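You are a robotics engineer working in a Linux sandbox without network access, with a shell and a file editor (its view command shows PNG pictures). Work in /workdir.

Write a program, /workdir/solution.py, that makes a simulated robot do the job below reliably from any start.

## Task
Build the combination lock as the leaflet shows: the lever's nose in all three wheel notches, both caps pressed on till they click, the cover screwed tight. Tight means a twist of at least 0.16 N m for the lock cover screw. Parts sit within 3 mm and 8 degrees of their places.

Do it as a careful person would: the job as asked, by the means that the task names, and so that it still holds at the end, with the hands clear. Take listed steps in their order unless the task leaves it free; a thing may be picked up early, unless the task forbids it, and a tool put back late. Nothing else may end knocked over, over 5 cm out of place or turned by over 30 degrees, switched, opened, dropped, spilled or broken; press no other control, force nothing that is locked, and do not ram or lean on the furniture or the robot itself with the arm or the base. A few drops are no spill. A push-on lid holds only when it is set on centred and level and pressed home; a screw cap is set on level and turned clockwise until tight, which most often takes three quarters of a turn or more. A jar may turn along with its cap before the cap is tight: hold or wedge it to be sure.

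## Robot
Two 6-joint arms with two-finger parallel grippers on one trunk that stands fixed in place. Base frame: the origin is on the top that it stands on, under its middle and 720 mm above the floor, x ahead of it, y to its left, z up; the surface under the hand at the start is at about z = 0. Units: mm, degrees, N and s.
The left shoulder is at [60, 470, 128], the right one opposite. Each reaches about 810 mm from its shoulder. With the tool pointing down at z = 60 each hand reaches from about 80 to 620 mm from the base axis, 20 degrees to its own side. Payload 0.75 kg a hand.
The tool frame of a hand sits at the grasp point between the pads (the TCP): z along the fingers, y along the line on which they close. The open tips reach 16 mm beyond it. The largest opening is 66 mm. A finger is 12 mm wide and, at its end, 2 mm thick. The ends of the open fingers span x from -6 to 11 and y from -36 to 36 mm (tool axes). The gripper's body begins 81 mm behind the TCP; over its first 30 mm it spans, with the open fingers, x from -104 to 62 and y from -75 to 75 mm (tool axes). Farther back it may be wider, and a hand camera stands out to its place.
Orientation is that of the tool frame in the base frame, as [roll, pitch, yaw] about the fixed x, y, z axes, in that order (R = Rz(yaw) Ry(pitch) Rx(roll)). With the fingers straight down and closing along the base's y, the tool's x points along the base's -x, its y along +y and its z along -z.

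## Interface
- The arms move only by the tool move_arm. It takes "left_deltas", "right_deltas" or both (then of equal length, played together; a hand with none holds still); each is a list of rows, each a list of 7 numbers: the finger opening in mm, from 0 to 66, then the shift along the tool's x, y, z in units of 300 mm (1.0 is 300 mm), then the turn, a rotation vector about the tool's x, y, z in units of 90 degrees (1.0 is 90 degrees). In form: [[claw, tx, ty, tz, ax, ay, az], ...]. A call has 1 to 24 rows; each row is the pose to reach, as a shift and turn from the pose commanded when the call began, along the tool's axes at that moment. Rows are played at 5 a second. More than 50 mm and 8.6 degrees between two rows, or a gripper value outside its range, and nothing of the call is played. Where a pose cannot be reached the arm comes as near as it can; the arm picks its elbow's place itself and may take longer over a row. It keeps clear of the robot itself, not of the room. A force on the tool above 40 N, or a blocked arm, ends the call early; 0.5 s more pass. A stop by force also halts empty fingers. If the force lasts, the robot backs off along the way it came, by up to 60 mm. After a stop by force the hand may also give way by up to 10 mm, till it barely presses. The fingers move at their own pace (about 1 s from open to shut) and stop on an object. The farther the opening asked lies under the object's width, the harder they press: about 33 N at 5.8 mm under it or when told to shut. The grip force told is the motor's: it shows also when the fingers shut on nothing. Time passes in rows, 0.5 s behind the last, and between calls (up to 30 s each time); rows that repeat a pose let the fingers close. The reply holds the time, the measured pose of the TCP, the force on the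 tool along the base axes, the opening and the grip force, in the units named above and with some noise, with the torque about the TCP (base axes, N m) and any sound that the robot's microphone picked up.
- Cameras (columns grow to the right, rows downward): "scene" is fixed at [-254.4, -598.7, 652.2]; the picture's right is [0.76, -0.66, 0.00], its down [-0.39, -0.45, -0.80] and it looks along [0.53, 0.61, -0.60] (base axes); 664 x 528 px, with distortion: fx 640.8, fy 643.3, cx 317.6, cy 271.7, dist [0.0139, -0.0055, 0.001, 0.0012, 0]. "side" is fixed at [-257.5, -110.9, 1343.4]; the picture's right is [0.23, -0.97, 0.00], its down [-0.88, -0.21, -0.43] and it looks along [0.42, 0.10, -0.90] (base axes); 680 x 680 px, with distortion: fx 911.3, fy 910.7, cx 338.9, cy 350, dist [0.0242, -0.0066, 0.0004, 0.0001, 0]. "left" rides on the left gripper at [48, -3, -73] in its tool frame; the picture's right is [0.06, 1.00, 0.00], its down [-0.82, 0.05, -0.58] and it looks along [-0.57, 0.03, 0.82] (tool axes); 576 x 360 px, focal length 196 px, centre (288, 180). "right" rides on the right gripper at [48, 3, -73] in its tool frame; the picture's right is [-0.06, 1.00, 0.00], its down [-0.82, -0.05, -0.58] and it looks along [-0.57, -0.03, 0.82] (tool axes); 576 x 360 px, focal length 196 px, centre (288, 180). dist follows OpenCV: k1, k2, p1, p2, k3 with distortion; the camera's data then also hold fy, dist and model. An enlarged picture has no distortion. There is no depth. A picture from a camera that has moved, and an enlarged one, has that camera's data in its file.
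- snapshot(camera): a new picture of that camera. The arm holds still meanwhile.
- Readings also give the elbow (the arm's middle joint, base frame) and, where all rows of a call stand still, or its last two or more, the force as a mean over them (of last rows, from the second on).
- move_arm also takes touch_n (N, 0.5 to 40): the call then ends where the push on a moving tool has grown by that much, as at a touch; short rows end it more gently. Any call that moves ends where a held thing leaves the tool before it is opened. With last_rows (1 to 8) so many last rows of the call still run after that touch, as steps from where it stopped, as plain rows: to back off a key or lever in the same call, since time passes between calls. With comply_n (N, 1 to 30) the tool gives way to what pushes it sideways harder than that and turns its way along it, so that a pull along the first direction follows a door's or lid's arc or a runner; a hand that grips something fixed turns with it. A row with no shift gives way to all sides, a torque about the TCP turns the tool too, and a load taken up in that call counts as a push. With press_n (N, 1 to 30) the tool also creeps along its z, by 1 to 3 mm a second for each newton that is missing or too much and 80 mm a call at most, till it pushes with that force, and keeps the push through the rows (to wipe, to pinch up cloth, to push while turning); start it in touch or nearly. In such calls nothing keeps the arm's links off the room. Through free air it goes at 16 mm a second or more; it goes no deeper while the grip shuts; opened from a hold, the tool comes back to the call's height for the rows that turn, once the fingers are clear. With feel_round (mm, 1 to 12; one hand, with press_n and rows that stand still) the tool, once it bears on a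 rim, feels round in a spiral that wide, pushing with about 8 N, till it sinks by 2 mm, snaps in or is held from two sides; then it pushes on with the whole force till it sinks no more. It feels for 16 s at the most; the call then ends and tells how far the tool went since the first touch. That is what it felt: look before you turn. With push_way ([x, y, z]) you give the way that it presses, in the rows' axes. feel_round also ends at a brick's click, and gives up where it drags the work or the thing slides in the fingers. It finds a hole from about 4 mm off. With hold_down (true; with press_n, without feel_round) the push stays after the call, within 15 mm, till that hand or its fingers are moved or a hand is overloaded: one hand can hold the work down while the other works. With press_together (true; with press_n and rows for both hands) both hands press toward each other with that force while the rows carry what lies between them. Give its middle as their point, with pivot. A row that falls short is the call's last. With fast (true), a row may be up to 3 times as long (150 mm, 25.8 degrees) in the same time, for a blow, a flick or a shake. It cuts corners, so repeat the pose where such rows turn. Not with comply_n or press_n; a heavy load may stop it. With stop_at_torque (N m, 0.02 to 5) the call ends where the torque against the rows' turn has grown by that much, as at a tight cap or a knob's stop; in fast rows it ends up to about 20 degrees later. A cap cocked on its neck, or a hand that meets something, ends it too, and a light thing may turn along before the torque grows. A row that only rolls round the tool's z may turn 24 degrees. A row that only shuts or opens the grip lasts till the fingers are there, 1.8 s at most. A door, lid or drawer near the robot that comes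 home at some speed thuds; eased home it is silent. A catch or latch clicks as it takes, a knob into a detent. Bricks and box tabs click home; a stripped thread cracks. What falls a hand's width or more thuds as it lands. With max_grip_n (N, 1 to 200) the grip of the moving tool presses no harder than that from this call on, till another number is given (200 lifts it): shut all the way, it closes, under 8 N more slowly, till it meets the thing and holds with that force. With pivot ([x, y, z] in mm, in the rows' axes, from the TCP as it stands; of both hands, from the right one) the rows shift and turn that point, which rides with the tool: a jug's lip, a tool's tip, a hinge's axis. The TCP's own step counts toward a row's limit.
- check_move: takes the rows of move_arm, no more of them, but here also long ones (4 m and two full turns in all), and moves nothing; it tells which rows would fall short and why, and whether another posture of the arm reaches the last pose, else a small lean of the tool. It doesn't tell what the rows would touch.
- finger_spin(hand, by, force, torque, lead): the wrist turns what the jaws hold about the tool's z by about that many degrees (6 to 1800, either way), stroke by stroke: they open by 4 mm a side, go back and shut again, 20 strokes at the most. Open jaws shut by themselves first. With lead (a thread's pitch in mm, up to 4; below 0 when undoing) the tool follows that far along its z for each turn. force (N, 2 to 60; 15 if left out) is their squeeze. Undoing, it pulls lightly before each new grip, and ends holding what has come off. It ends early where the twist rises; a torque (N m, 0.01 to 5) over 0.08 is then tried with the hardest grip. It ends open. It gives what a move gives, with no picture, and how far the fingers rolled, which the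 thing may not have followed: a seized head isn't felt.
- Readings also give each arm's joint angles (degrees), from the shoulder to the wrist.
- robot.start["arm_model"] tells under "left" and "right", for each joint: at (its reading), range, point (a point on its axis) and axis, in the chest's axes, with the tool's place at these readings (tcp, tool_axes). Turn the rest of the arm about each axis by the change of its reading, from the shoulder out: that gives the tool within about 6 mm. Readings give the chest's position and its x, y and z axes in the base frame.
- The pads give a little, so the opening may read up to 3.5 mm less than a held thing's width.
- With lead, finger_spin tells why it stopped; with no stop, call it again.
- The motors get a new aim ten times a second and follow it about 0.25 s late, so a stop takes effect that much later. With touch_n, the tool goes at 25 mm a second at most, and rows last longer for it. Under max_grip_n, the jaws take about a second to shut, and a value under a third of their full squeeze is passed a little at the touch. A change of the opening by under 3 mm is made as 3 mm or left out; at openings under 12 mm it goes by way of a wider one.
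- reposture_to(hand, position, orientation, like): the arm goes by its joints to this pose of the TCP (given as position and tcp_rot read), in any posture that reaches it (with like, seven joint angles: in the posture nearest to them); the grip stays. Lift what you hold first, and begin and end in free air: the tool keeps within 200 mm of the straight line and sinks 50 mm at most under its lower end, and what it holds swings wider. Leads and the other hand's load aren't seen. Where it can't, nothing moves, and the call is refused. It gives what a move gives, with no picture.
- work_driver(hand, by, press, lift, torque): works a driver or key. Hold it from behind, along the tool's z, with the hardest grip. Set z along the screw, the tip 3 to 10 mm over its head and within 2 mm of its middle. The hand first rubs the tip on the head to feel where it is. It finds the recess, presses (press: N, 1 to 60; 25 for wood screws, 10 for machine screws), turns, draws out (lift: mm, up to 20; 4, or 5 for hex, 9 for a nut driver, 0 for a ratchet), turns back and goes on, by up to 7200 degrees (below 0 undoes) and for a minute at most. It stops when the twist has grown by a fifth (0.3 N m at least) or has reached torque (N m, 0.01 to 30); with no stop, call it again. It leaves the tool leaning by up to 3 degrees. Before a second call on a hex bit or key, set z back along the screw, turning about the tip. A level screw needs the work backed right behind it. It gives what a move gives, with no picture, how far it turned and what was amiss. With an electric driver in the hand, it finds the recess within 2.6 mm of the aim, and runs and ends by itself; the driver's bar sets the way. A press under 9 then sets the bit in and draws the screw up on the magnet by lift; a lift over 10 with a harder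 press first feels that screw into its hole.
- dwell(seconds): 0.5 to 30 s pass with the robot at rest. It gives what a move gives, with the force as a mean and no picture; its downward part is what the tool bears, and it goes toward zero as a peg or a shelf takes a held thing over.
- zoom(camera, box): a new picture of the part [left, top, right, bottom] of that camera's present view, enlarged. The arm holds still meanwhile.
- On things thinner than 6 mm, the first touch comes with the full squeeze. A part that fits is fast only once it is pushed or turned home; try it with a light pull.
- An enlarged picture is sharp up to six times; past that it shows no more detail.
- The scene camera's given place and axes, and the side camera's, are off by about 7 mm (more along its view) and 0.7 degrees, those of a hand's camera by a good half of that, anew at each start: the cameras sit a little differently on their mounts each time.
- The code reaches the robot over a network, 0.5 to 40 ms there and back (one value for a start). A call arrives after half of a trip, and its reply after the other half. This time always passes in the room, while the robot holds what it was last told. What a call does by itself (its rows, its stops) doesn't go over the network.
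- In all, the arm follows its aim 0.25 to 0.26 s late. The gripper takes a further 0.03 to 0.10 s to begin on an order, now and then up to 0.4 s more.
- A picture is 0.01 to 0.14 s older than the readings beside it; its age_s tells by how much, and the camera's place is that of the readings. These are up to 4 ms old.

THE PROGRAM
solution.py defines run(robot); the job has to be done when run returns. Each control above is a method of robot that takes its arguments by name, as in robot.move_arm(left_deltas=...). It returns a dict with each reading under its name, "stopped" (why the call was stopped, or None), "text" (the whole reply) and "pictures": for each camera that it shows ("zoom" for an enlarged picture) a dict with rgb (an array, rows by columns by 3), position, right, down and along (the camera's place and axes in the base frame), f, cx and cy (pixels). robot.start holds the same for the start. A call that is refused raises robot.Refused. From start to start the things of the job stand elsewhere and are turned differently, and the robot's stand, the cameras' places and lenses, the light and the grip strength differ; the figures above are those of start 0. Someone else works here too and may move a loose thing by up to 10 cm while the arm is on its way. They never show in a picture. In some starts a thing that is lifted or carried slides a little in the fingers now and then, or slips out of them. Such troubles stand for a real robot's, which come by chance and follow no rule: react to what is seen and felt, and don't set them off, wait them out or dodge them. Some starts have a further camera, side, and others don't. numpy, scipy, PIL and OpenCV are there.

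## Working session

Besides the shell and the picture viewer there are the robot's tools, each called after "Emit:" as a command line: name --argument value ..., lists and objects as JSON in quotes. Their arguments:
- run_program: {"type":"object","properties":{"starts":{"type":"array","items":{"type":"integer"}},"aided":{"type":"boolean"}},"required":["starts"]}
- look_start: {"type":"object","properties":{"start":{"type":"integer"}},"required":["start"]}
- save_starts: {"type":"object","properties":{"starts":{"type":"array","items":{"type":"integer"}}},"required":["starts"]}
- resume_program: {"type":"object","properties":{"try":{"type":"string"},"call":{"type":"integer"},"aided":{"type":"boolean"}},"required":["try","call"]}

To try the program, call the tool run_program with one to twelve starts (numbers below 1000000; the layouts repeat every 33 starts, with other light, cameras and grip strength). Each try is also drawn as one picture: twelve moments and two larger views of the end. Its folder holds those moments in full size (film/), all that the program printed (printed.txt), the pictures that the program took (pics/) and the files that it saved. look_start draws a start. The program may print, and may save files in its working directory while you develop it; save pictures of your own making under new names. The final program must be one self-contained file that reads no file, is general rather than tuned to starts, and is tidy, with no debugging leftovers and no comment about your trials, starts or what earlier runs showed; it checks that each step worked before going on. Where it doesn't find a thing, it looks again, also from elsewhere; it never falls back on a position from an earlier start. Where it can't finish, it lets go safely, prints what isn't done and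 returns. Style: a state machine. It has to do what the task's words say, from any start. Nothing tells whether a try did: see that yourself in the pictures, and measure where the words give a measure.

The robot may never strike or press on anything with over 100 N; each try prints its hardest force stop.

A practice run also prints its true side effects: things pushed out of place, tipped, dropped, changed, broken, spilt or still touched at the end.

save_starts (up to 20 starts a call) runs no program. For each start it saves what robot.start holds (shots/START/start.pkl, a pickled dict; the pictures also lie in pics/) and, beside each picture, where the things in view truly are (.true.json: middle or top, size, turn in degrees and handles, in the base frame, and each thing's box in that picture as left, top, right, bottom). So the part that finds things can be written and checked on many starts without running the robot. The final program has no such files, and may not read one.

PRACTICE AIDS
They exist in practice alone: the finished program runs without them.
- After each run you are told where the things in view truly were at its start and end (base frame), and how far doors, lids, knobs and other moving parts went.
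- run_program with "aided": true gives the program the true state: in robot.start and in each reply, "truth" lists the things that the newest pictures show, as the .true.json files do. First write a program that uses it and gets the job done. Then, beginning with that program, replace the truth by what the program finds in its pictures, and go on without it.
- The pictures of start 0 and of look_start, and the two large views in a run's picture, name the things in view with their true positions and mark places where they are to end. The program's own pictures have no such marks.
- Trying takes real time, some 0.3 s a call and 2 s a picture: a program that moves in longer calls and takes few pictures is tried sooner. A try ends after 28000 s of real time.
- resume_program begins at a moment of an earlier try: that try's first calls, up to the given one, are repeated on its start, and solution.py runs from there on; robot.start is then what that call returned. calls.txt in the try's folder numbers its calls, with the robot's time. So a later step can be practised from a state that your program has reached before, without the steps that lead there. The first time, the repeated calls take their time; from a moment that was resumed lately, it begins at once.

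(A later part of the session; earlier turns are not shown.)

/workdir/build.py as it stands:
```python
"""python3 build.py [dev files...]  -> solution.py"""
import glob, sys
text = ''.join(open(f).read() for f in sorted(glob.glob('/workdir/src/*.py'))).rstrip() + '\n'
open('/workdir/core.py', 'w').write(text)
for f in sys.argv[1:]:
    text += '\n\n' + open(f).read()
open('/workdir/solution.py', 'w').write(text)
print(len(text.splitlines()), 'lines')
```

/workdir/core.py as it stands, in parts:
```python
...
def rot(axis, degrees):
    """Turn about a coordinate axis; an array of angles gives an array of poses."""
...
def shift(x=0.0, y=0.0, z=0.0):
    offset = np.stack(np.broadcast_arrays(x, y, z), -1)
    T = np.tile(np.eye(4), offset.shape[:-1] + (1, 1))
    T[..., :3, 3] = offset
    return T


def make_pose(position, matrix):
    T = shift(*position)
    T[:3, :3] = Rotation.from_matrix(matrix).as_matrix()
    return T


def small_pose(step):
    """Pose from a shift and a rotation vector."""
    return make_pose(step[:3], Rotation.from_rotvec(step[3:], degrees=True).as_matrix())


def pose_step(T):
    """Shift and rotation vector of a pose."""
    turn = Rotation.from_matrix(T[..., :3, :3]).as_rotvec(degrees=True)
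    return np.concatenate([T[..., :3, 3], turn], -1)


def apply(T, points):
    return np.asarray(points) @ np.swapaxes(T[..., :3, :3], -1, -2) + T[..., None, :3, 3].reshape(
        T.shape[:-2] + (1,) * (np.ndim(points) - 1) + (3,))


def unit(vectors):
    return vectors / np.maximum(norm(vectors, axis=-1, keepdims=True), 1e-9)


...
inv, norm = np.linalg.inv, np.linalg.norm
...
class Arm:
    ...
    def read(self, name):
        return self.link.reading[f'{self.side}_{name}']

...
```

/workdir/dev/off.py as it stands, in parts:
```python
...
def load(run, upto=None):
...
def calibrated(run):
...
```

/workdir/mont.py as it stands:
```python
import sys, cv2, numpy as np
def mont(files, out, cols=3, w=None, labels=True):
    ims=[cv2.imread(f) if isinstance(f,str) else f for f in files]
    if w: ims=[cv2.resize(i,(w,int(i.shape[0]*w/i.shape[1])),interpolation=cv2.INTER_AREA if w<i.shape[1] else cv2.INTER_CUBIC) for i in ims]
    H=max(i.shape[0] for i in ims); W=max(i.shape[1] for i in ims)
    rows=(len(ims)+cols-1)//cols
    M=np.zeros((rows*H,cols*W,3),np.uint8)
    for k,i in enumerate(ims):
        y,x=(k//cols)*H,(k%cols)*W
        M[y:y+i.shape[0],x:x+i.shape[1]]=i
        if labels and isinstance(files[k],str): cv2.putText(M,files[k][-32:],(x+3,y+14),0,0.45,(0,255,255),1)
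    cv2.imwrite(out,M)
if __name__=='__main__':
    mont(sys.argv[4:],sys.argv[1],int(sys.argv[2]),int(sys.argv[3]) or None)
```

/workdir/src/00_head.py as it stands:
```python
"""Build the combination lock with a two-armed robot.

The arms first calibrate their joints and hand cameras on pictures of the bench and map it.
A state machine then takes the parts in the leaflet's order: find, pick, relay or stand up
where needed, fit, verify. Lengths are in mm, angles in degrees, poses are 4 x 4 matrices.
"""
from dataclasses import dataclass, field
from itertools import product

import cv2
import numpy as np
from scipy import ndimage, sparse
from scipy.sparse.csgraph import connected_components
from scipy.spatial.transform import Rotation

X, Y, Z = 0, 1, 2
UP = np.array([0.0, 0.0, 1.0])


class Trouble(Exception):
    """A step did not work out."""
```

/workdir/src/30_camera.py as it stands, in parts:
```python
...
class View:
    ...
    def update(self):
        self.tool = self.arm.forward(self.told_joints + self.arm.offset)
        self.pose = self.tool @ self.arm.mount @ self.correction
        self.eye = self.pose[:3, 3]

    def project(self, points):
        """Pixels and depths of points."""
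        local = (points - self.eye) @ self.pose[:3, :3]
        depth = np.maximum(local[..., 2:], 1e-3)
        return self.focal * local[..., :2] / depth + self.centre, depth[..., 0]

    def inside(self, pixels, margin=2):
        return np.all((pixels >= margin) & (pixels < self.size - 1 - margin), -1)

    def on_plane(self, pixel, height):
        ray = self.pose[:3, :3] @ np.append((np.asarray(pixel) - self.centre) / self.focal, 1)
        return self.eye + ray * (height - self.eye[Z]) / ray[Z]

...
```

View /workdir/pics/m1.png

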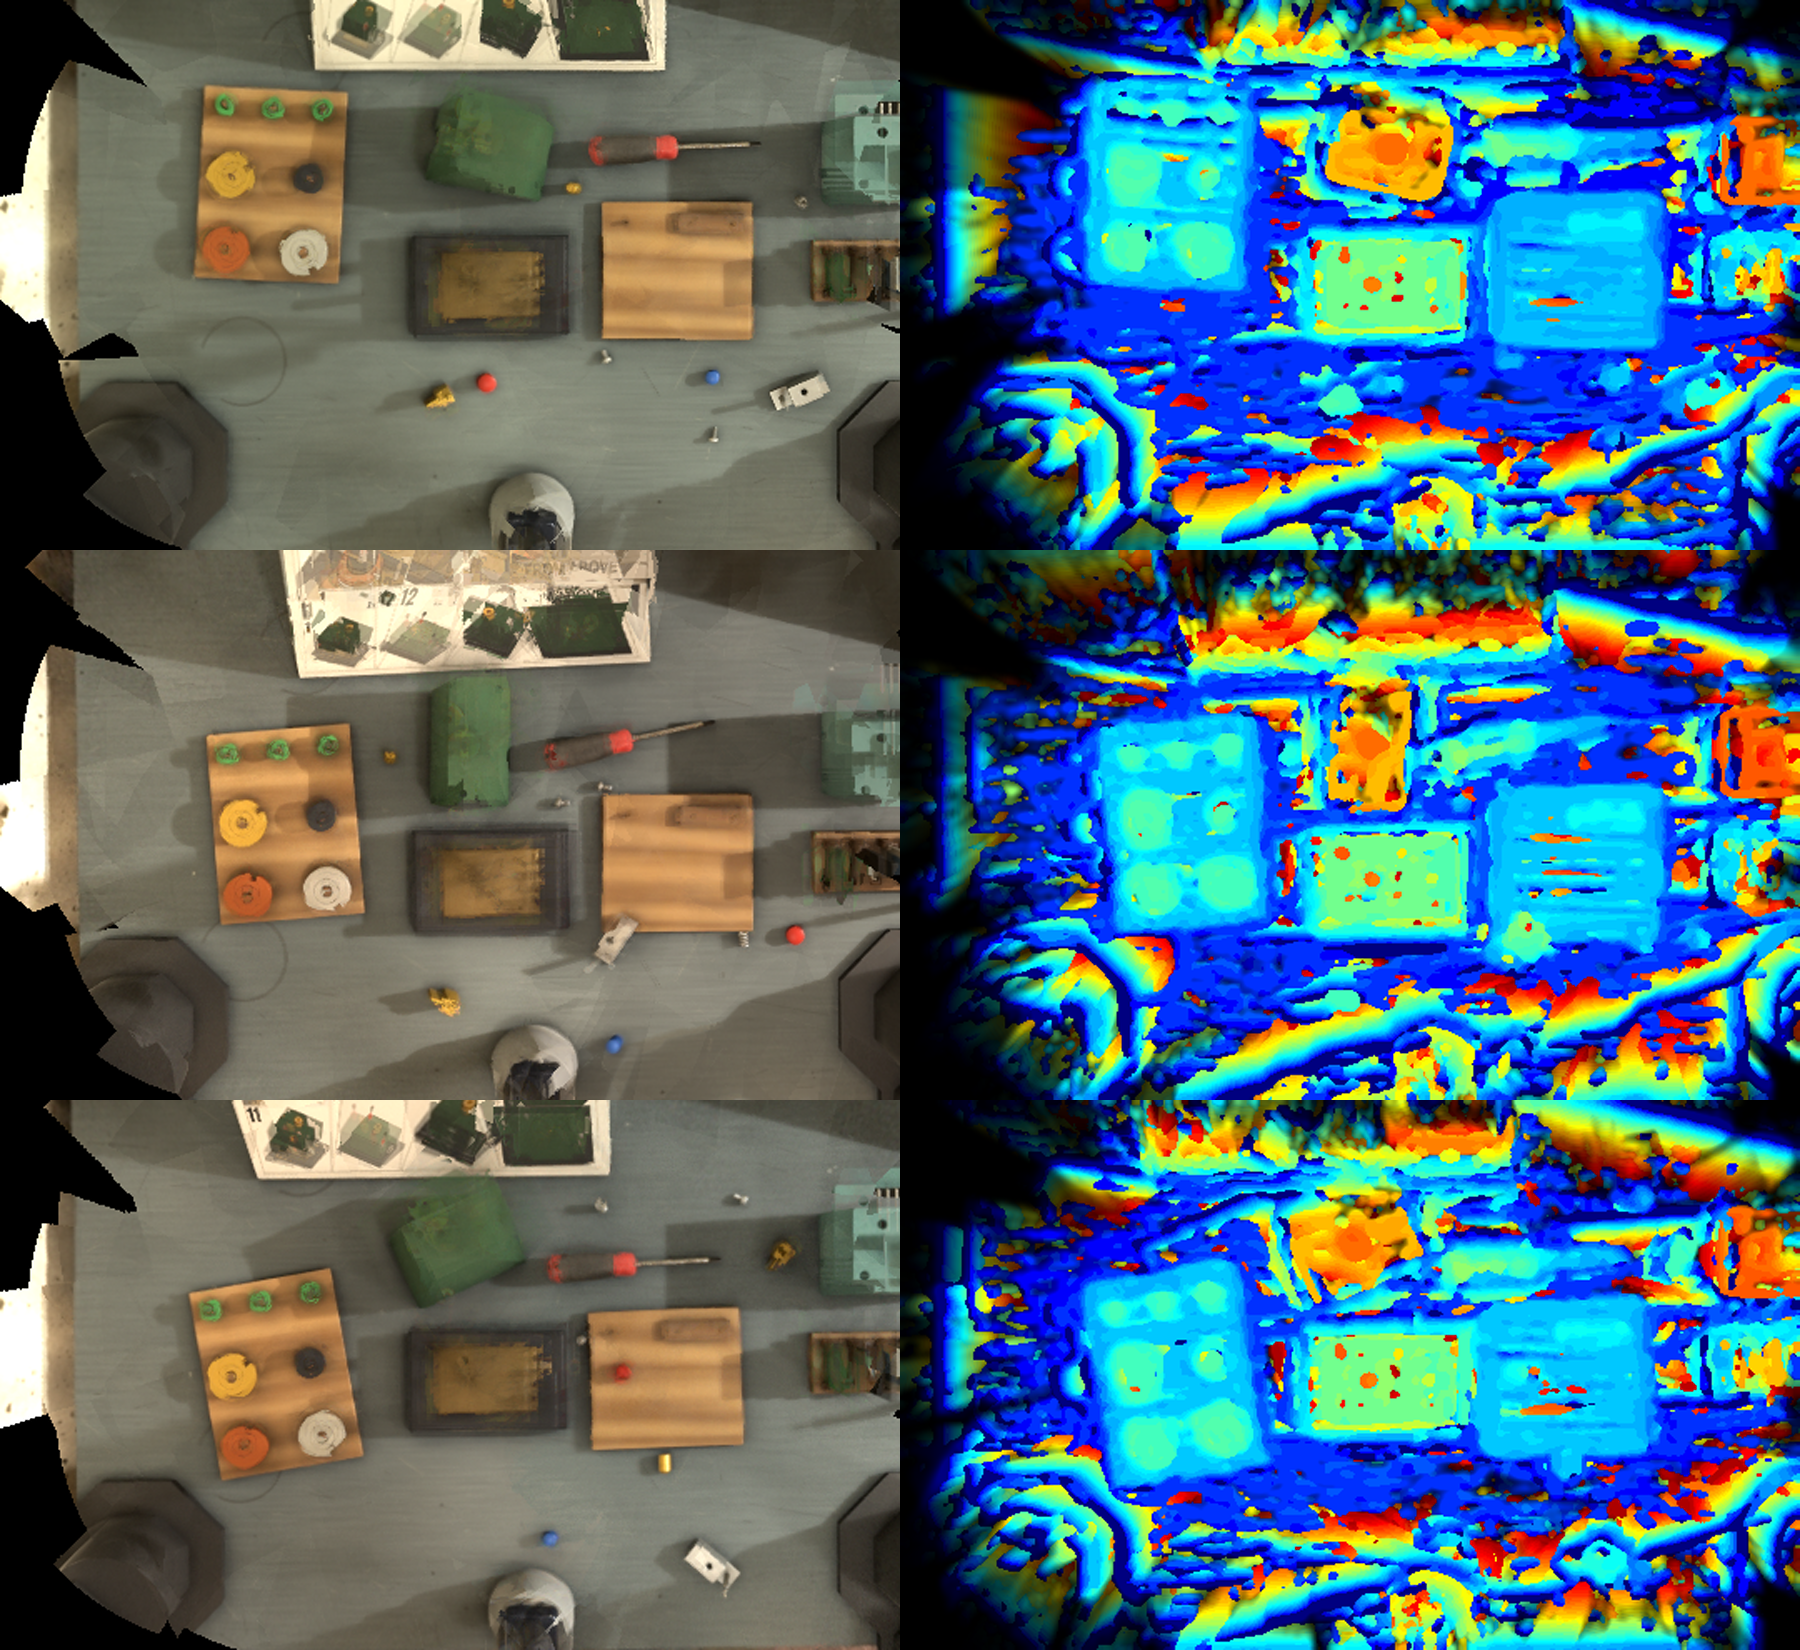

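```bash
cd /workdir
python3 - <<'EOF'
s=open('src/00_head.py').read()
s=s.replace("from scipy.spatial.transform","from scipy.spatial import ConvexHull\nfrom scipy.spatial.transform").replace("from itertools import product","from functools import cached_property, lru_cache\nfrom itertools import product")
open('src/00_head.py','w').write(s)
EOF
cat > src/40_shape.py <<'EOF'
# ---------------------------------------------------------------- shapes and how they are fitted to pictures

class Shape:
    """A rigid thing as convex solids, fixed edges and round walls whose outline depends on the view."""

    def __init__(self, spacing):
        self.spacing, self.edges, self.walls, self.solids = spacing, [], [], []

    def along(self, length):
        count = int(np.clip(np.ceil(length / self.spacing), 2, 48))
        return (np.arange(count)[:, None] + 0.5) / count

    def lines(self, *corners):
        for a, b in zip(np.array(corners, float), np.array(corners[1:], float)):
            points = a + self.along(norm(b - a)) * (b - a)
            self.edges.append(np.c_[points, np.tile(unit(b - a), (len(points), 1))])
        return self

    def ring(self, radius, z, at=(0, 0), gap=0.0):
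        """A level circle, open by `gap` degrees to either side of the x axis."""
        angle = np.radians(gap + (360 - 2 * gap) * self.along(max(2 * np.pi * radius, 16 * self.spacing)))
        cos, sin, zero = np.cos(angle), np.sin(angle), 0 * angle
        self.edges.append(np.c_[at[0] + radius * cos, at[1] + radius * sin, z + zero, -sin, cos, zero])
        return self

    def box(self, xs, ys, zs, rounding=0.0):
        """A block; rounded edges show a little inside its corners."""
        self.solids.append(np.array(list(product(xs, ys, zs)), float))
        low, high = np.array([xs, ys, zs], float).T + [[0.3 * rounding], [-0.3 * rounding]]
        self.solids[-1] = np.array(list(product(*zip(low, high))))
        for axis, corner in product(range(3), self.solids[-1]):
            if corner[axis] == low[axis]:
                step = np.eye(3)[axis]
                self.lines(corner + rounding * step, corner + (high[axis] - low[axis] - rounding) * step)
        return self

    def lathe(self, *profile, at=(0, 0), gap=0.0):
        """A round body through (radius, height) points, from the bottom up."""
        around = np.radians(np.arange(0, 360, 22.5))
        rims = [np.c_[at[0] + r * np.cos(around), at[1] + r * np.sin(around), z + 0 * around] for r, z in profile]
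        self.solids.append(np.vstack(rims))
        for (r0, z0), (r1, z1) in zip(profile, profile[1:]):
            for t in self.along(np.hypot(r1 - r0, z1 - z0))[:, 0]:
                self.walls.append([*at, r0 + t * (r1 - r0), z0 + t * (z1 - z0), (r1 - r0) / (z1 - z0)])
        for radius, z in profile:
            self.ring(radius, z, at, gap)
        return self

    @cached_property
    def corners(self):
        return np.vstack(self.solids)

    @cached_property
    def middle(self):
        return (self.corners.min(0) + self.corners.max(0)) / 2

    @cached_property
    def radius(self):
        return norm(self.corners - self.middle, axis=1).max()

    @cached_property
    def faces(self):
        return [np.unique(ConvexHull(solid).equations.round(4), axis=0) for solid in self.solids]

    def outline(self, eye):
        """Points and directions of all edges as seen from `eye`, hidden ones included."""
        edges = list(self.edges)
        if self.walls:
            x, y, radius, z, slope = np.array(self.walls).T
            cosine = (radius + slope * (eye[Z] - z)) / np.hypot(eye[X] - x, eye[Y] - y)
            seen = abs(cosine) < 0.97
            for side in (-1, 1):
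                angle = np.arctan2(eye[Y] - y, eye[X] - x) + side * np.arccos(np.clip(cosine, -1, 1))
                cos, sin = np.cos(angle), np.sin(angle)
                edges.append(np.c_[x + radius * cos, y + radius * sin, z, slope * cos, slope * sin, 1 + 0 * z][seen])
        edges = np.vstack(edges)
        return edges[:, :3], unit(edges[:, 3:])

    def hides(self, points, eye, margin):
        """Which points the solids, grown by `margin`, hide from `eye`."""
        hidden = np.zeros(len(points), bool)
        for faces in self.faces:
            start = faces[:, :3] @ points.T + faces[:, 3:] - margin
            rise = faces[:, :3] @ eye[:, None] + faces[:, 3:] - margin - start
            cross = -start / np.where(rise == 0, 1e-9, rise)
            enter = np.where(rise < 0, cross, 0).max(0)
            hidden |= np.maximum(enter, 0) < np.where(rise >= 0, cross, 1).min(0)
        return hidden


def finger_poses(tool, width):
    return [tool @ rot(Z, turn) @ shift(y=width / 2) for turn in (0, 180)]


def seen_edges(shape, pose, view, others=()):
    """The edge samples of a placed shape that a view shows: points, pixels, normals and pixels per mm."""
    eye = apply(inv(pose), view.eye)
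    points, tangents = shape.outline(eye)
    keep = view.inside(view.project(apply(pose, points))[0], 4)
    keep[keep] = ~shape.hides(points[keep], eye, -0.08)
    points, tangents = apply(pose, points[keep]), tangents[keep] @ pose[:3, :3].T
    keep = np.ones(len(points), bool)
    for other, place in [*others, *view.fingers]:
        if other is not shape:
            keep[keep] = ~other.hides(apply(inv(place), points[keep]), apply(inv(place), view.eye), 0.4)
    pixels, depth = view.project(points[keep])
    along = view.project(points[keep] + 0.1 * tangents[keep])[0] - pixels
    return points[keep], pixels, unit(along)[:, ::-1] * [1, -1], view.focal / depth


@lru_cache(maxsize=12)
def log_picture(view, level):
    if level:
        return cv2.pyrDown(log_picture(view, level - 1))
    return cv2.GaussianBlur(np.log(view.rgb.astype(np.float32) + 15), (0, 0), 0.8)


def sample(image, pixels):
    flat = pixels.reshape(len(pixels), -1, 2).astype(np.float32)
    values = cv2.remap(image, flat, None, cv2.INTER_LINEAR, borderMode=cv2.BORDER_REPLICATE)
    return values.reshape(pixels.shape[:-1] + image.shape[2:])


def edge_strength(across, along):
    """0 to 1, from the changes of log colour across and along an expected edge."""
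    contrast = np.maximum(np.sqrt(np.maximum((across ** 2).sum(-1) - 3 * (along ** 2).sum(-1), 0)) - 0.015, 0)
    return contrast / (contrast + 0.1)


def find_edges(view, pixels, normals, reach):
    """Offsets along the normals to edges within about `reach` pixels, and how strong these are."""
    level = int(np.clip(np.ceil(np.log2(np.median(reach) / 3.2)), 0, 4))
    taps = np.arange(-10, 11)
    tangents = normals[:, ::-1] * [-1, 1]
    spots = (pixels[:, None, None] / 2 ** level + taps[:, None, None] * normals[:, None, None]
             + np.array([-1, 0, 1])[:, None] * tangents[:, None, None])
    strip = sample(log_picture(view, level), spots)
    strength = edge_strength((strip[:, 2:] - strip[:, :-2]).mean(2), strip[:, 1:-1, 2] - strip[:, 1:-1, 0])
    before, peak, after = strength[:, :-2], strength[:, 1:-1], strength[:, 2:]
    offset = (taps[2:-2] + (before - after) / np.minimum(2 * (before + after - 2 * peak), -1e-6)) * 2 ** level
    weight = np.where((peak > before) & (peak >= after), peak * np.exp(-0.5 * (offset / reach[:, None]) ** 2), 0)
    return (weight ** 2 * offset).sum(1) / ((weight ** 2).sum(1) + 1e-9), weight.max(1)


@dataclass
class Fit:
    pose: np.ndarray
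    score: float = 0.0
    seen: int = 0


def fit(shape, pose, views, spread, reach, axes=np.eye(4), others=(), slack=0.3):
    """Fit a shape's pose to the edges in some views.

    `spread` is how far each shift and turn along `axes` may go, `reach` how far off the edges may be
    at first, and `slack` how far the views may disagree. The score is the share of edges found.
    """
    frame = make_pose(apply(pose, shape.middle), axes[:3, :3])
    state = np.zeros(6 + 2 * len(views))
    stiffness = 1 / np.r_[spread, np.full(2 * len(views), slack if len(views) > 1 else 1e-3)] ** 2
    for blur in np.geomspace(reach, 0.3, 4 + int(2 * np.log2(max(reach / 0.3, 1)))).tolist() + [0.3]:
        placed = frame @ small_pose(state[:6]) @ inv(frame) @ pose
        normal, pull, found = np.diag(stiffness), -stiffness * state, []
        for i, view in enumerate(views):
            points, pixels, normals, scale = seen_edges(shape, placed, view, others)
            if len(points) < 6:
                continue
            drift = slice(6 + 2 * i, 8 + 2 * i)
            width = np.hypot(blur * scale, 0.8)
            offset, strength = find_edges(view, pixels + scale[:, None] * state[drift], normals, width)
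            lean = ((pixels - view.centre) * normals).sum(1) / view.focal
            push = np.c_[normals, -lean] @ view.pose[:3, :3].T @ frame[:3, :3]
            slopes = np.zeros((len(points), len(state)))
            slopes[:, :3], slopes[:, drift] = push, normals
            slopes[:, 3:6] = np.radians(np.cross(apply(inv(frame), points) - state[:3], push))
            weight = strength * (scale / width) ** 2 * min(1.0, 60 / len(points))
            normal += slopes.T @ (weight[:, None] * slopes)
            pull += slopes.T @ (weight * offset / scale)
            found.append(strength)
        state += np.linalg.solve(normal, pull)
    found = np.concatenate(found + [np.zeros(1)])
    return Fit(frame @ small_pose(state[:6]) @ inv(frame) @ pose, float(found.mean()), len(found) - 1)


EOF
python3 - <<'EOF'
s=open('src/40_shape.py').read()
s=s.replace("""        self.solids.append(np.array(list(product(xs, ys, zs)), float))
        low, high""","        low, high").replace("self.solids[-1] = np.array(list(product(*zip(low, high))))","self.solids.append(np.array(list(product(*zip(low, high)))))")
open('src/40_shape.py','w').write(s)
s=open('src/30_camera.py').read()
s=s.replace("""        self.eye = self.pose[:3, 3]
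""","""        self.eye = self.pose[:3, 3]
        self.fingers = [(FINGER, place) for place in finger_poses(self.tool, self.width)]
""")
open('src/30_camera.py','w').write(s)
EOF
cat > src/50_parts.py <<'EOF'
FINGER = Shape(2.0)
FINGER.solids.append(np.array([[x,y,16] for x in(-6,11) for y in(0,2)]+[[x,y,-60] for x in(-12,14) for y in(0,30)],float))
EOF
cat >> dev/off.py <<'EOF'
from mont import mont
def overlay(view, items, k=1, col=(0,255,0), crop=None):
    im = cv2.resize(np.clip(view.rgb[..., ::-1]*min(2,110/np.median(view.rgb)),0,255).astype('uint8'), None, fx=k, fy=k, interpolation=cv2.INTER_CUBIC); allp = []
    for shape, pose in items:
        P, px, n, sc = seen_edges(shape, pose, view, [it for it in items if it[0] is not shape]); allp.append(px)
        for p, d in zip((px + .5) * k - .5, n):
            t = np.array([-d[1], d[0]]) * 1.5
            cv2.line(im, tuple(((p - t) * 16).astype(int)), tuple(((p + t) * 16).astype(int)), col, 1, cv2.LINE_AA, 4)
    if crop and len(np.vstack(allp)):
        allp = np.vstack(allp) * k; c = (allp.min(0) + allp.max(0)) / 2; r = np.ptp(allp, axis=0).max() / 2 * 1.25 + 8
        M = np.array([[1, 0, r - c[0]], [0, 1, r - c[1]]]) * crop / (2 * r); im = cv2.warpAffine(im, M, (crop, crop), flags=cv2.INTER_LINEAR)
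    return im
def measure(make, par, pose, views, spread, reach=2, fixed=(), others=(), slack=.3, rounds=14, end=.2):
    """fit pose and dimensions"""
    par = dict(par); keys = [k for k in par if k not in fixed]; p0 = np.array([par[k] for k in keys], float)
    frame = shift(*pose[:3, 3]); st = np.zeros(6 + 2 * len(views) + len(keys)); K = len(keys)
    stiff = 1 / np.r_[spread, np.full(2 * len(views), slack), np.full(K, 2.)] ** 2
    def build(s): return make(**{**par, **dict(zip(keys, p0 + s[len(s) - K:]))}), frame @ small_pose(s[:6]) @ inv(frame) @ pose
    for blur in list(np.geomspace(reach, end, rounds)) + [end] * 3:
        sh, T = build(st); N = np.diag(stiff); g = -stiff * st; alt = []
        for j in list(range(6)) + list(range(len(st) - K, len(st))):
            s = st.copy(); s[j] += 1e-4; alt.append((j, *build(s)))
        sc_all = []
        for i, v in enumerate(views):
            P, px, n, sc = seen_edges(sh, T, v, others)
            if len(P) < 6: continue
            full = apply(T, sh.outline(apply(inv(T), v.eye))[0]); idx = np.array([np.argmin(norm(full - p, axis=1)) for p in P])
            w = np.hypot(blur * sc, .8); off, s_ = find_edges(v, px + sc[:, None] * st[6 + 2 * i:8 + 2 * i], n, w)
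            J = np.zeros((len(P), len(st))); J[:, 6 + 2 * i:8 + 2 * i] = n
            for j, s2, T2 in alt:
                f2 = apply(T2, s2.outline(apply(inv(T2), v.eye))[0])
                if len(f2) == len(full): J[:, j] = ((v.project(f2[idx])[0] - px) * n).sum(1) / sc / 1e-4
            W = s_ * (sc / w) ** 2; N += J.T @ (W[:, None] * J); g += J.T @ (W * off / sc); sc_all.append(s_)
        st += np.linalg.solve(N, g)
    sd = np.sqrt(np.diag(inv(N)))
    print(' '.join(f'{k}={a:.2f}({b:.2f})' for k, a, b in zip(keys, p0 + st[len(st) - K:], sd[len(st) - K:])), 'score %.2f' % np.concatenate(sc_all).mean())
    sh, T = build(st); print('  pose', pose_step(T), 'drift', np.std(st[6:6 + 2 * len(views)]))
    return sh, T
def use_cal(arms, views, run):
    A, C, e = pickle.load(open(f'/workdir/runs/{run}/cal.pkl', 'rb'))
    for a, (o, m) in zip(arms, A): a.offset, a.mount = o, m
    for v in views: v.update()
def tri(obs):
    A = np.zeros((3, 3)); b = np.zeros(3)
    for v, px in obs:
        d = unit(v.on_plane(px, 0) - v.eye); M = np.eye(3) - np.outer(d, d); A += M; b += M @ v.eye
    return np.linalg.solve(A, b)
EOF
python3 build.py; cat > /tmp/t3.py <<'EOF'
from dev.off import *
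L,arms,views,truth=load('007_start0'); use_cal(arms,views,'008_start0')
Zs=[v for v in views if v.kind=='zoom']
k=1728/1725
def P(i,x,y): return Zs[i],(x*k-576*(i%3),y*k-360*(i//3))
for n,o in dict(post=[P(0,349,203),P(3,333,568+0),P(6,295,909),P(9,314,1334),P(15,297,2040),P(2,1444,160),P(5,1400,621)],
  thin=[P(2,1283,251),P(4,1077,618),P(7,1033,847),P(11,1306,1185),P(14,1261,1638)],
  short=[P(1,854,193),P(4,871,581),P(7,895,908),P(10,856,1239)],
  pilA=[P(0,159,114),P(7,765,1060),P(10,1026,1259),P(13,805,1740),P(16,1102,1899)],
  pilB=[P(2,1573,315),P(5,1635,638),P(8,1589,865),P(11,1433,1414),P(17,1386,2138)],
  c1=[P(0,167,77),P(3,166,552),P(12,166,1469)],c2=[P(0,438,93),P(9,403,1294),P(12,448,1585)],c3=[P(0,184,245),P(3,276,624),P(9,142,1164)],
  p1=[P(0,102,30),P(3,118,556)],p2=[P(0,503,54),P(3,535,470),P(9,439,1308)],
  r1=[P(1,800,102),P(4,793,547),P(10,897,1096)],r2=[P(1,922,109),P(4,850,491)],r3=[P(1,816,256),P(4,896,609),P(10,744,1198)],
  col=[P(2,1428,113),P(5,1399,497),P(8,1419,862)]).items(): print(n,tri(o))
EOF
python3 /tmp/t3.py
```

```text
577 lines
post [277.09  72.11  73.64]
thin [308.07  36.39  53.47]
short [277.34   0.51  39.72]
pilA [246.31  -4.09  79.98]
pilB [308.97 106.1   80.48]
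c1 [236.41 -14.89  23.47]
c2 [235.11 115.19  26.2 ]
c3 [319.31 -14.39  25.64]
p1 [219.84 -44.74  16.74]
p2 [235.13 120.41  82.9 ]
r1 [262.45 -10.73  31.54]
r2 [261.7   13.44  32.94]
r3 [292.63 -10.41  31.06]
col [277.03  72.45  33.18]
```

```bash
cd /workdir; cat > /tmp/t3.py <<'EOF'
from dev.off import *
L,arms,views,truth=load('007_start0'); use_cal(arms,views,'008_start0')
Zs=[v for v in views if v.kind=='zoom']
def base(cx,px,py,pz,bx,by,bz,cr,cz,r,h,c,tx,ty,tr,th,tc,sx,sr,sh,sc,ax,ay,bx2,by2,pr,ph,hr,hr2,r0,r1,ry,rw,rz):
    s=Shape(2.0).box((cx-px,cx+px),(-py,py),(-1,pz),1.5).box((cx-bx,cx+bx),(-by,by),(pz,bz),.8)
    s.lathe((cr,bz),(cr,cz)).lathe((r,cz),(r,h-c),(r-c,h))
    s.lathe((tr,bz),(tr,th-tc),(tr-tc,th),at=(tx,ty)).lathe((sr,bz),(sr,sh-sc),(sr-sc,sh),at=(sx,0))
    for at in((ax,ay),(bx2,by2)): s.lathe((pr,bz),(pr,ph),at=at).ring(hr,ph,at).ring(hr2,ph-(hr-hr2),at)
    for y in(-ry,ry): s.box((r0,r1),(y-rw,y+rw),(bz,rz),.8)
    return s
par=dict(cx=22,px=94,py=59,pz=18,bx=65,by=42,bz=26,cr=11,cz=31,r=6,h=74,c=1.7,tx=35.7,ty=31,tr=3,th=53.5,tc=1,sx=71.7,sr=4,sh=40,sc=1.3,ax=76.5,ay=-31,bx2=-33.5,by2=31.5,pr=7,ph=80,hr=4,hr2=3,r0=58,r1=85,ry=15.3,rw=2,rz=32)
sh,T=measure(base,par,shift(277.1,72.1,0)@rot(Z,-90),Zs[:18],[2,2,.01,.5,.5,2],reach=1.5)
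mont([overlay(Zs[i],[(sh,T)],1.6) for i in(3,4,5,6,10,12)],'pics/m1.png',2)
EOF
python3 /tmp/t3.py
```

```text
cx=21.79(0.03) px=94.50(0.04) py=59.68(0.03) pz=21.37(0.10) bx=65.15(0.03) by=42.09(0.02) bz=26.92(0.09) cr=10.67(0.02) cz=32.41(0.10) r=6.01(0.01) h=73.47(0.08) c=-0.04(0.02) tx=35.97(0.03) ty=30.97(0.02) tr=3.06(0.02) th=53.08(0.09) tc=-0.06(0.03) sx=71.83(0.04) sr=3.51(0.02) sh=39.07(0.10) sc=-0.07(0.03) ax=76.02(0.03) ay=-30.83(0.02) bx2=-33.82(0.03) by2=32.09(0.02) pr=6.87(0.01) ph=80.31(0.08) hr=2.98(0.02) hr2=2.94(0.02) r0=57.63(0.05) r1=83.84(0.05) ry=14.97(0.01) rw=2.59(0.01) rz=33.57(0.09) score 0.61
  pose [277.16  72.06  -0.     0.16  -0.05 -89.8 ] drift 0.14613249567467793
```

View /workdir/pics/m1.png

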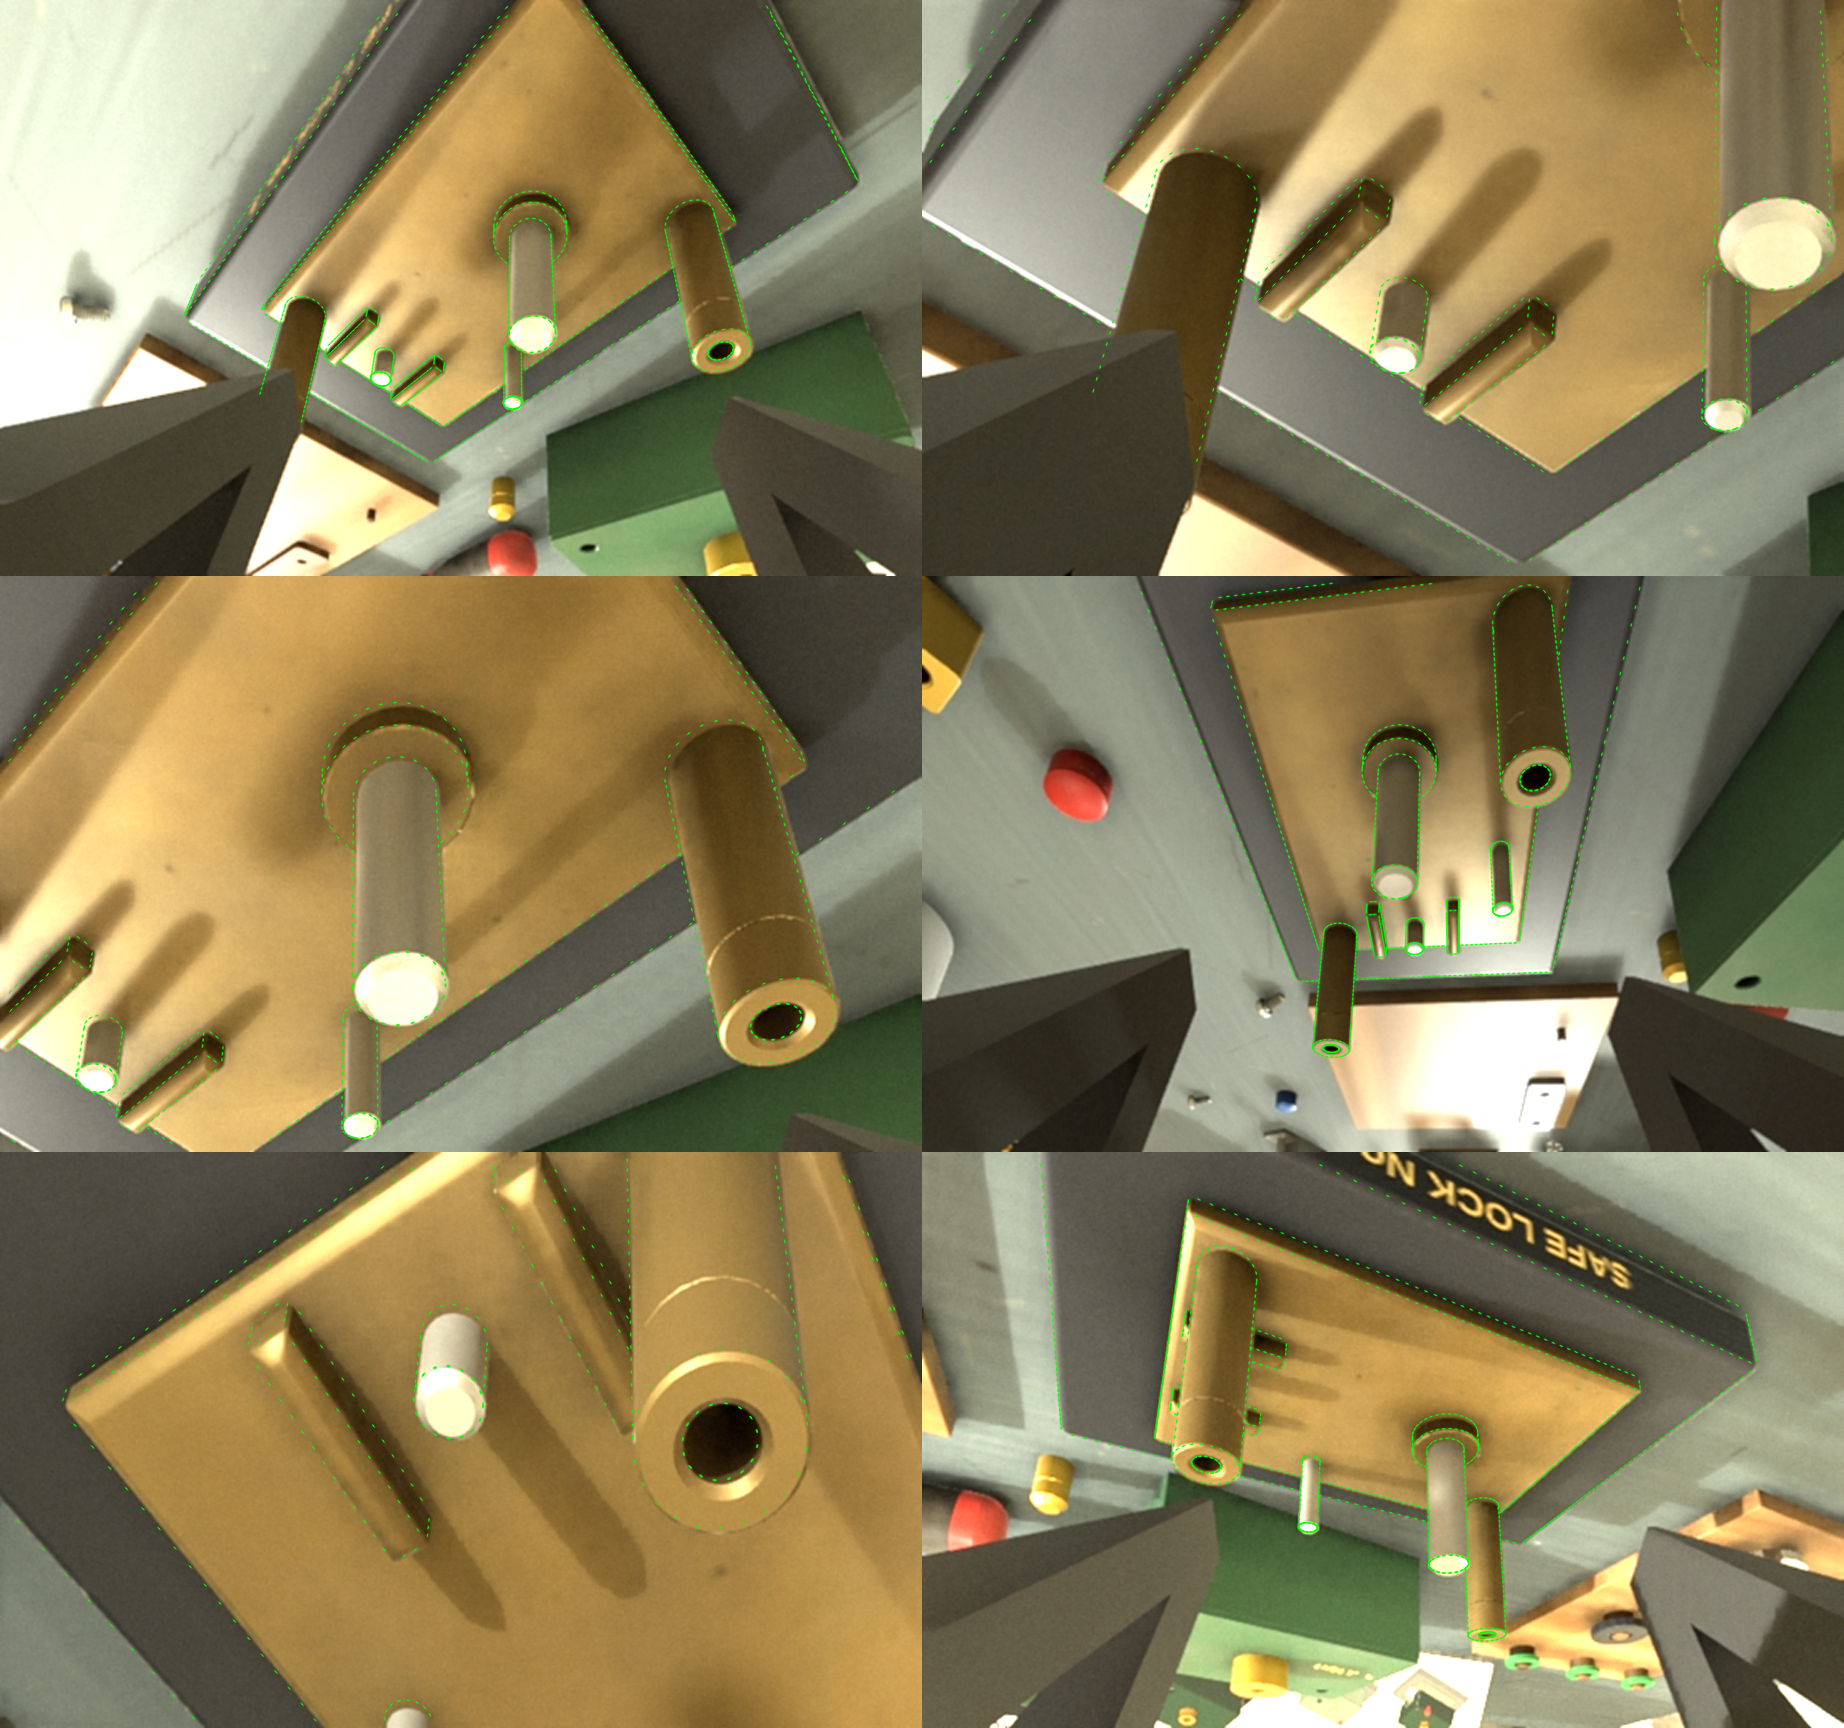

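```bash
cd /workdir; cat > /tmp/t3.py <<'EOF'
from dev.off import *
L,arms,views,truth=load('007_start0'); use_cal(arms,views,'008_start0')
Zs=[v for v in views if v.kind=='zoom']
def base(cx,px,py,pz,bx,by,bz,bs,cr,cz,r,h,c,c2,tx,ty,tr,th,tc,sx,sr,sh,sc,ax,ay,bx2,by2,pr,ph,hr,hr2,hz,r0,r1,ry,rw,rz,seam):
    s=Shape(2.0).box((cx-px,cx+px),(-py,py),(-1,pz),1.5).box((cx-bx,cx+bx),(-by,by),(pz,bs))
    s.lathe((cr,bz),(cr,cz)).lathe((r,cz),(r,h),(r-c,h+c2))
    s.lathe((tr,bz),(tr,th),(tr-tc,th+tc),at=(tx,ty)).lathe((sr,bz),(sr,sh),(sr-sc,sh+sc),at=(sx,0))
    for at in((ax,ay),(bx2,by2)): s.lathe((pr,bz),(pr,seam),(pr,ph),at=at).ring(hr,ph,at).ring(hr2,hz,at)
    for y in(-ry,ry): s.box((r0,r1),(y-rw,y+rw),(bz,rz))
    return s
par=dict(cx=21.8,px=94.5,py=59.7,pz=21.5,bx=65,by=42,bz=28,bs=26.3,cr=10.7,cz=32.5,r=6,h=73.5,c=1.5,c2=1.5,tx=36,ty=31,tr=3,th=53,tc=1,sx=71.9,sr=3.5,sh=39,sc=1,ax=76,ay=-31,bx2=-34,by2=32,pr=6.9,ph=80.4,hr=4,hr2=3,hz=80.2,r0=57.8,r1=83.8,ry=15,rw=2.5,rz=33,seam=69)
sh,T=measure(base,par,shift(277.16,72.06,0)@rot(Z,-89.8),Zs[:18],[1,1,.01,.3,.3,.3],reach=.5,end=.12)
ims=[]
def go(name,make,par,pose,idx,**k):
    print(name); V=[Zs[i] for i in idx]; f=fit(make(**par),pose,V,[2,2,.3,.1,.1,3],2)
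    sh,T=measure(make,par,f.pose,V,k.pop('spread',[1,1,.2,.1,.1,2]),**{'reach':.8,'end':.12,**k}); ims.extend(overlay(v,[(sh,T)],2,crop=310) for v in V)
def lever(a,b,h,n,w,nh,r): return Shape(1).box((-a,a),(-b,b),(0,h)).box((a,n),(-w,w),(0,nh)).ring(r,h)
c=truth['lock lever']; 
go('lever',lever,dict(a=9,b=9,h=23,n=26,w=2.7,nh=23,r=4),shift(*c['centre'][:2],0)@rot(Z,c['yaw']+180)@shift(-8.5),[18,19,20])
def cap(r,h,s): return Shape(1).lathe((r,0),(r,s),(r,h))
go('cap',cap,dict(r=10.5,h=11.5,s=7),shift(161,56,0),[21,22,23])
def wheel(r,h,w,d,m,hr):
    x=np.sqrt(r*r-w*w); return Shape(1.5).lathe((r,0),(r,h),gap=11).lines((x,w,h),(d,w,h),(d,-w,h),(x,-w,h)).ring(m,h).ring(hr,h)
go('wheel',wheel,dict(r=27,h=5,w=5,d=18,m=14,hr=7),shift(320,271,18)@rot(Z,-153),[24,25,26])
def disc(r,h,hr): return Shape(1).lathe((r,0),(r,h)).ring(hr,h)
go('disc',disc,dict(r=17.3,h=6,hr=7),shift(405,267,18),[27,28,29])
go('spacer',disc,dict(r=12.5,h=4,hr=7),shift(484,250,18),[30,31,32])
def cover(x,y,h,kr,kh,ax,ay,bx,by,hr,kx,k2): return Shape(2).box((-x,x),(-y,y),(0,h)).lathe((kr,h),(kr,kh),at=(kx,0)).ring(hr,h,(ax,ay)).ring(hr,h,(bx,by)).ring(k2,kh,(kx,0))
go('cover',cover,dict(x=69,y=46,h=62,kr=12.5,kh=78,ax=54,ay=-31,bx=-56,by=32,hr=3.6,kx=0,k2=4),shift(437,51,0)@rot(Z,79),[33,34,35],reach=2)
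def bolt(x0,x1,w,h,f0,fh,px,pr,ph,hr,fw): return Shape(1.5).box((x0,x1),(-w,w),(0,h)).box((f0,x0),(-fw,fw),(0,fh)).lathe((pr,fh),(pr,ph),at=(px,0)).ring(hr,h)
go('bolt',bolt,dict(x0=-13,x1=32,w=12,h=22,f0=-33,fh=4,px=-26,pr=3.5,ph=35,hr=4.2,fw=12),shift(150,-320,0)@rot(Z,-67),[36,37,38],reach=2)
go('blue',cap,dict(r=8,h=11.5,s=7),shift(167,-217,0),[39,40,41])
def screw(r,l,R,h): return Shape(.7).lathe((r,-l),(r,0)).lathe((R,0),(R,h))
c=truth['lock cover screw0'] if truth['lock cover screw0']['centre'][0]==192 else truth['lock cover screw1']; print(c)
best=max((fit(screw(3,11,5.5,4),shift(192,-88,4.5)@rot(Z,y)@rot(Y,75)@shift(z=4),Zs[42:45],[2,2,.5,3,3,20],2) for y in range(0,360,30)),key=lambda f:f.score)
go('screw',screw,dict(r=3,l=11,R=5.5,h=4),best.pose,[42,43,44],spread=[1,1,1,3,3,3]); print(best.pose[:3,2])
def pl(r,s,h,r2,h2): return Shape(1).lathe((r,0),(r,s),(r,h),(r2,h2))
go('plunger',pl,dict(r=6.8,s=12,h=19,r2=4,h2=22),shift(394,-52,0),[45,46,47])
go('spring',disc,dict(r=6,h=16,hr=3.6),shift(377,-324,0),[48,49,50])
mont(ims,'pics/m1.png',6)
EOF
python3 /tmp/t3.py
```

```text
cx=21.85(0.02) px=94.68(0.04) py=59.85(0.02) pz=20.83(0.08) bx=65.04(0.02) by=42.00(2.00) bz=28.04(0.07) bs=26.15(0.07) cr=11.00(0.02) cz=32.60(0.08) r=6.01(0.01) h=73.14(0.07) c=1.44(0.03) c2=1.68(0.05) tx=36.00(0.02) ty=30.99(0.02) tr=3.07(0.01) th=52.85(0.07) tc=1.06(0.03) sx=71.90(0.03) sr=3.53(0.02) sh=38.88(0.08) sc=1.01(0.03) ax=76.10(0.03) ay=-30.88(0.02) bx2=-33.86(0.02) by2=32.03(0.02) pr=6.91(0.01) ph=80.09(0.06) hr=2.99(0.02) hr2=3.00(0.02) hz=80.05(0.07) r0=57.96(0.04) r1=83.78(0.04) ry=14.97(0.01) rw=2.40(0.01) rz=33.04(0.08) seam=68.47(0.08) score 0.58
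  pose [277.26  72.19  -0.     0.19   0.01 -89.82] drift 0.15095088175884214
lever
a=9.00(2.00) b=9.00(2.00) h=23.00(2.00) n=26.00(2.00) w=2.98(0.02) nh=23.00(2.00) r=4.59(0.03) score 0.49
  pose [145.46 105.99  -1.1   -0.01  -0.03 119.11] drift 0.5676404289790148
cap
r=10.46(0.02) h=10.51(0.05) s=7.00(2.00) score 0.69
  pose [160.38  55.3   -0.83   0.04  -0.02   0.  ] drift 0.07848471324695619
wheel
r=26.94(0.04) h=4.74(0.09) w=4.43(0.05) d=19.09(0.07) m=14.26(0.03) hr=6.45(0.04) score 0.70
  pose [ 318.43  271.29   18.3     0.03    0.06 -152.74] drift 0.13874117760980956
disc
r=17.18(0.03) h=6.00(2.00) hr=6.81(0.03) score 0.49
  pose [403.15 267.55  18.32   0.03   0.17   0.02] drift 0.15543111426438558
spacer
r=12.16(0.02) h=4.00(2.00) hr=7.07(0.02) score 0.60
  pose [482.76 251.08  18.29   0.04   0.11   0.  ] drift 0.2347031222798917
cover
x=68.78(0.05) y=46.00(2.00) h=62.00(2.00) kr=14.15(0.04) kh=78.00(2.00) ax=53.82(0.14) ay=-30.92(0.15) bx=-56.30(0.10) by=32.19(0.09) hr=3.37(0.05) kx=-0.28(0.06) k2=3.57(0.08) score 0.60
  pose [436.63  50.75  -0.99   0.05  -0.15  78.96] drift 0.49175670291859186
bolt
x0=-13.18(0.14) x1=30.88(0.13) w=12.00(2.00) h=17.37(0.09) f0=-34.10(0.17) fh=4.36(0.14) px=-23.28(0.14) pr=3.46(0.03) ph=35.18(0.15) hr=2.61(0.11) fw=12.00(2.00) score 0.64
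  pose [ 149.89 -320.     -0.38   -0.02    0.23  -66.7 ] drift 0.2526654429152836
blue
r=8.02(0.02) h=10.55(0.04) s=7.00(2.00) score 0.70
  pose [ 166.43 -215.81   -0.2    -0.03    0.1     0.01] drift 0.1390085373963993
{'name': 'lock cover screw', 'centre': [192.0, -88.0, 4.0], 'size': [11.0, 11.0, 16.0], 'yaw': 26.0, 'tilt': 75, 'foot_top_z': [-3.0, 12.0]}
screw
r=2.98(0.02) l=10.49(0.05) R=5.44(0.02) h=3.18(0.04) score 0.56
  pose [ 187.65  -88.04    4.65   96.22   22.77 -126.81] drift 0.13953638111026712
[-0.9  -0.38  0.22]
plunger
r=6.78(0.01) s=12.00(2.00) h=19.00(2.00) r2=3.97(0.03) h2=22.00(0.05) score 0.71
  pose [393.06 -50.23  -1.62  -0.01   0.05   0.  ] drift 0.32469035560631254
spring
r=6.04(0.02) h=16.00(2.00) hr=3.60(0.03) score 0.71
  pose [ 376.41 -322.31   -1.28   -0.02    0.04   -0.  ] drift 0.3650259767213313
```

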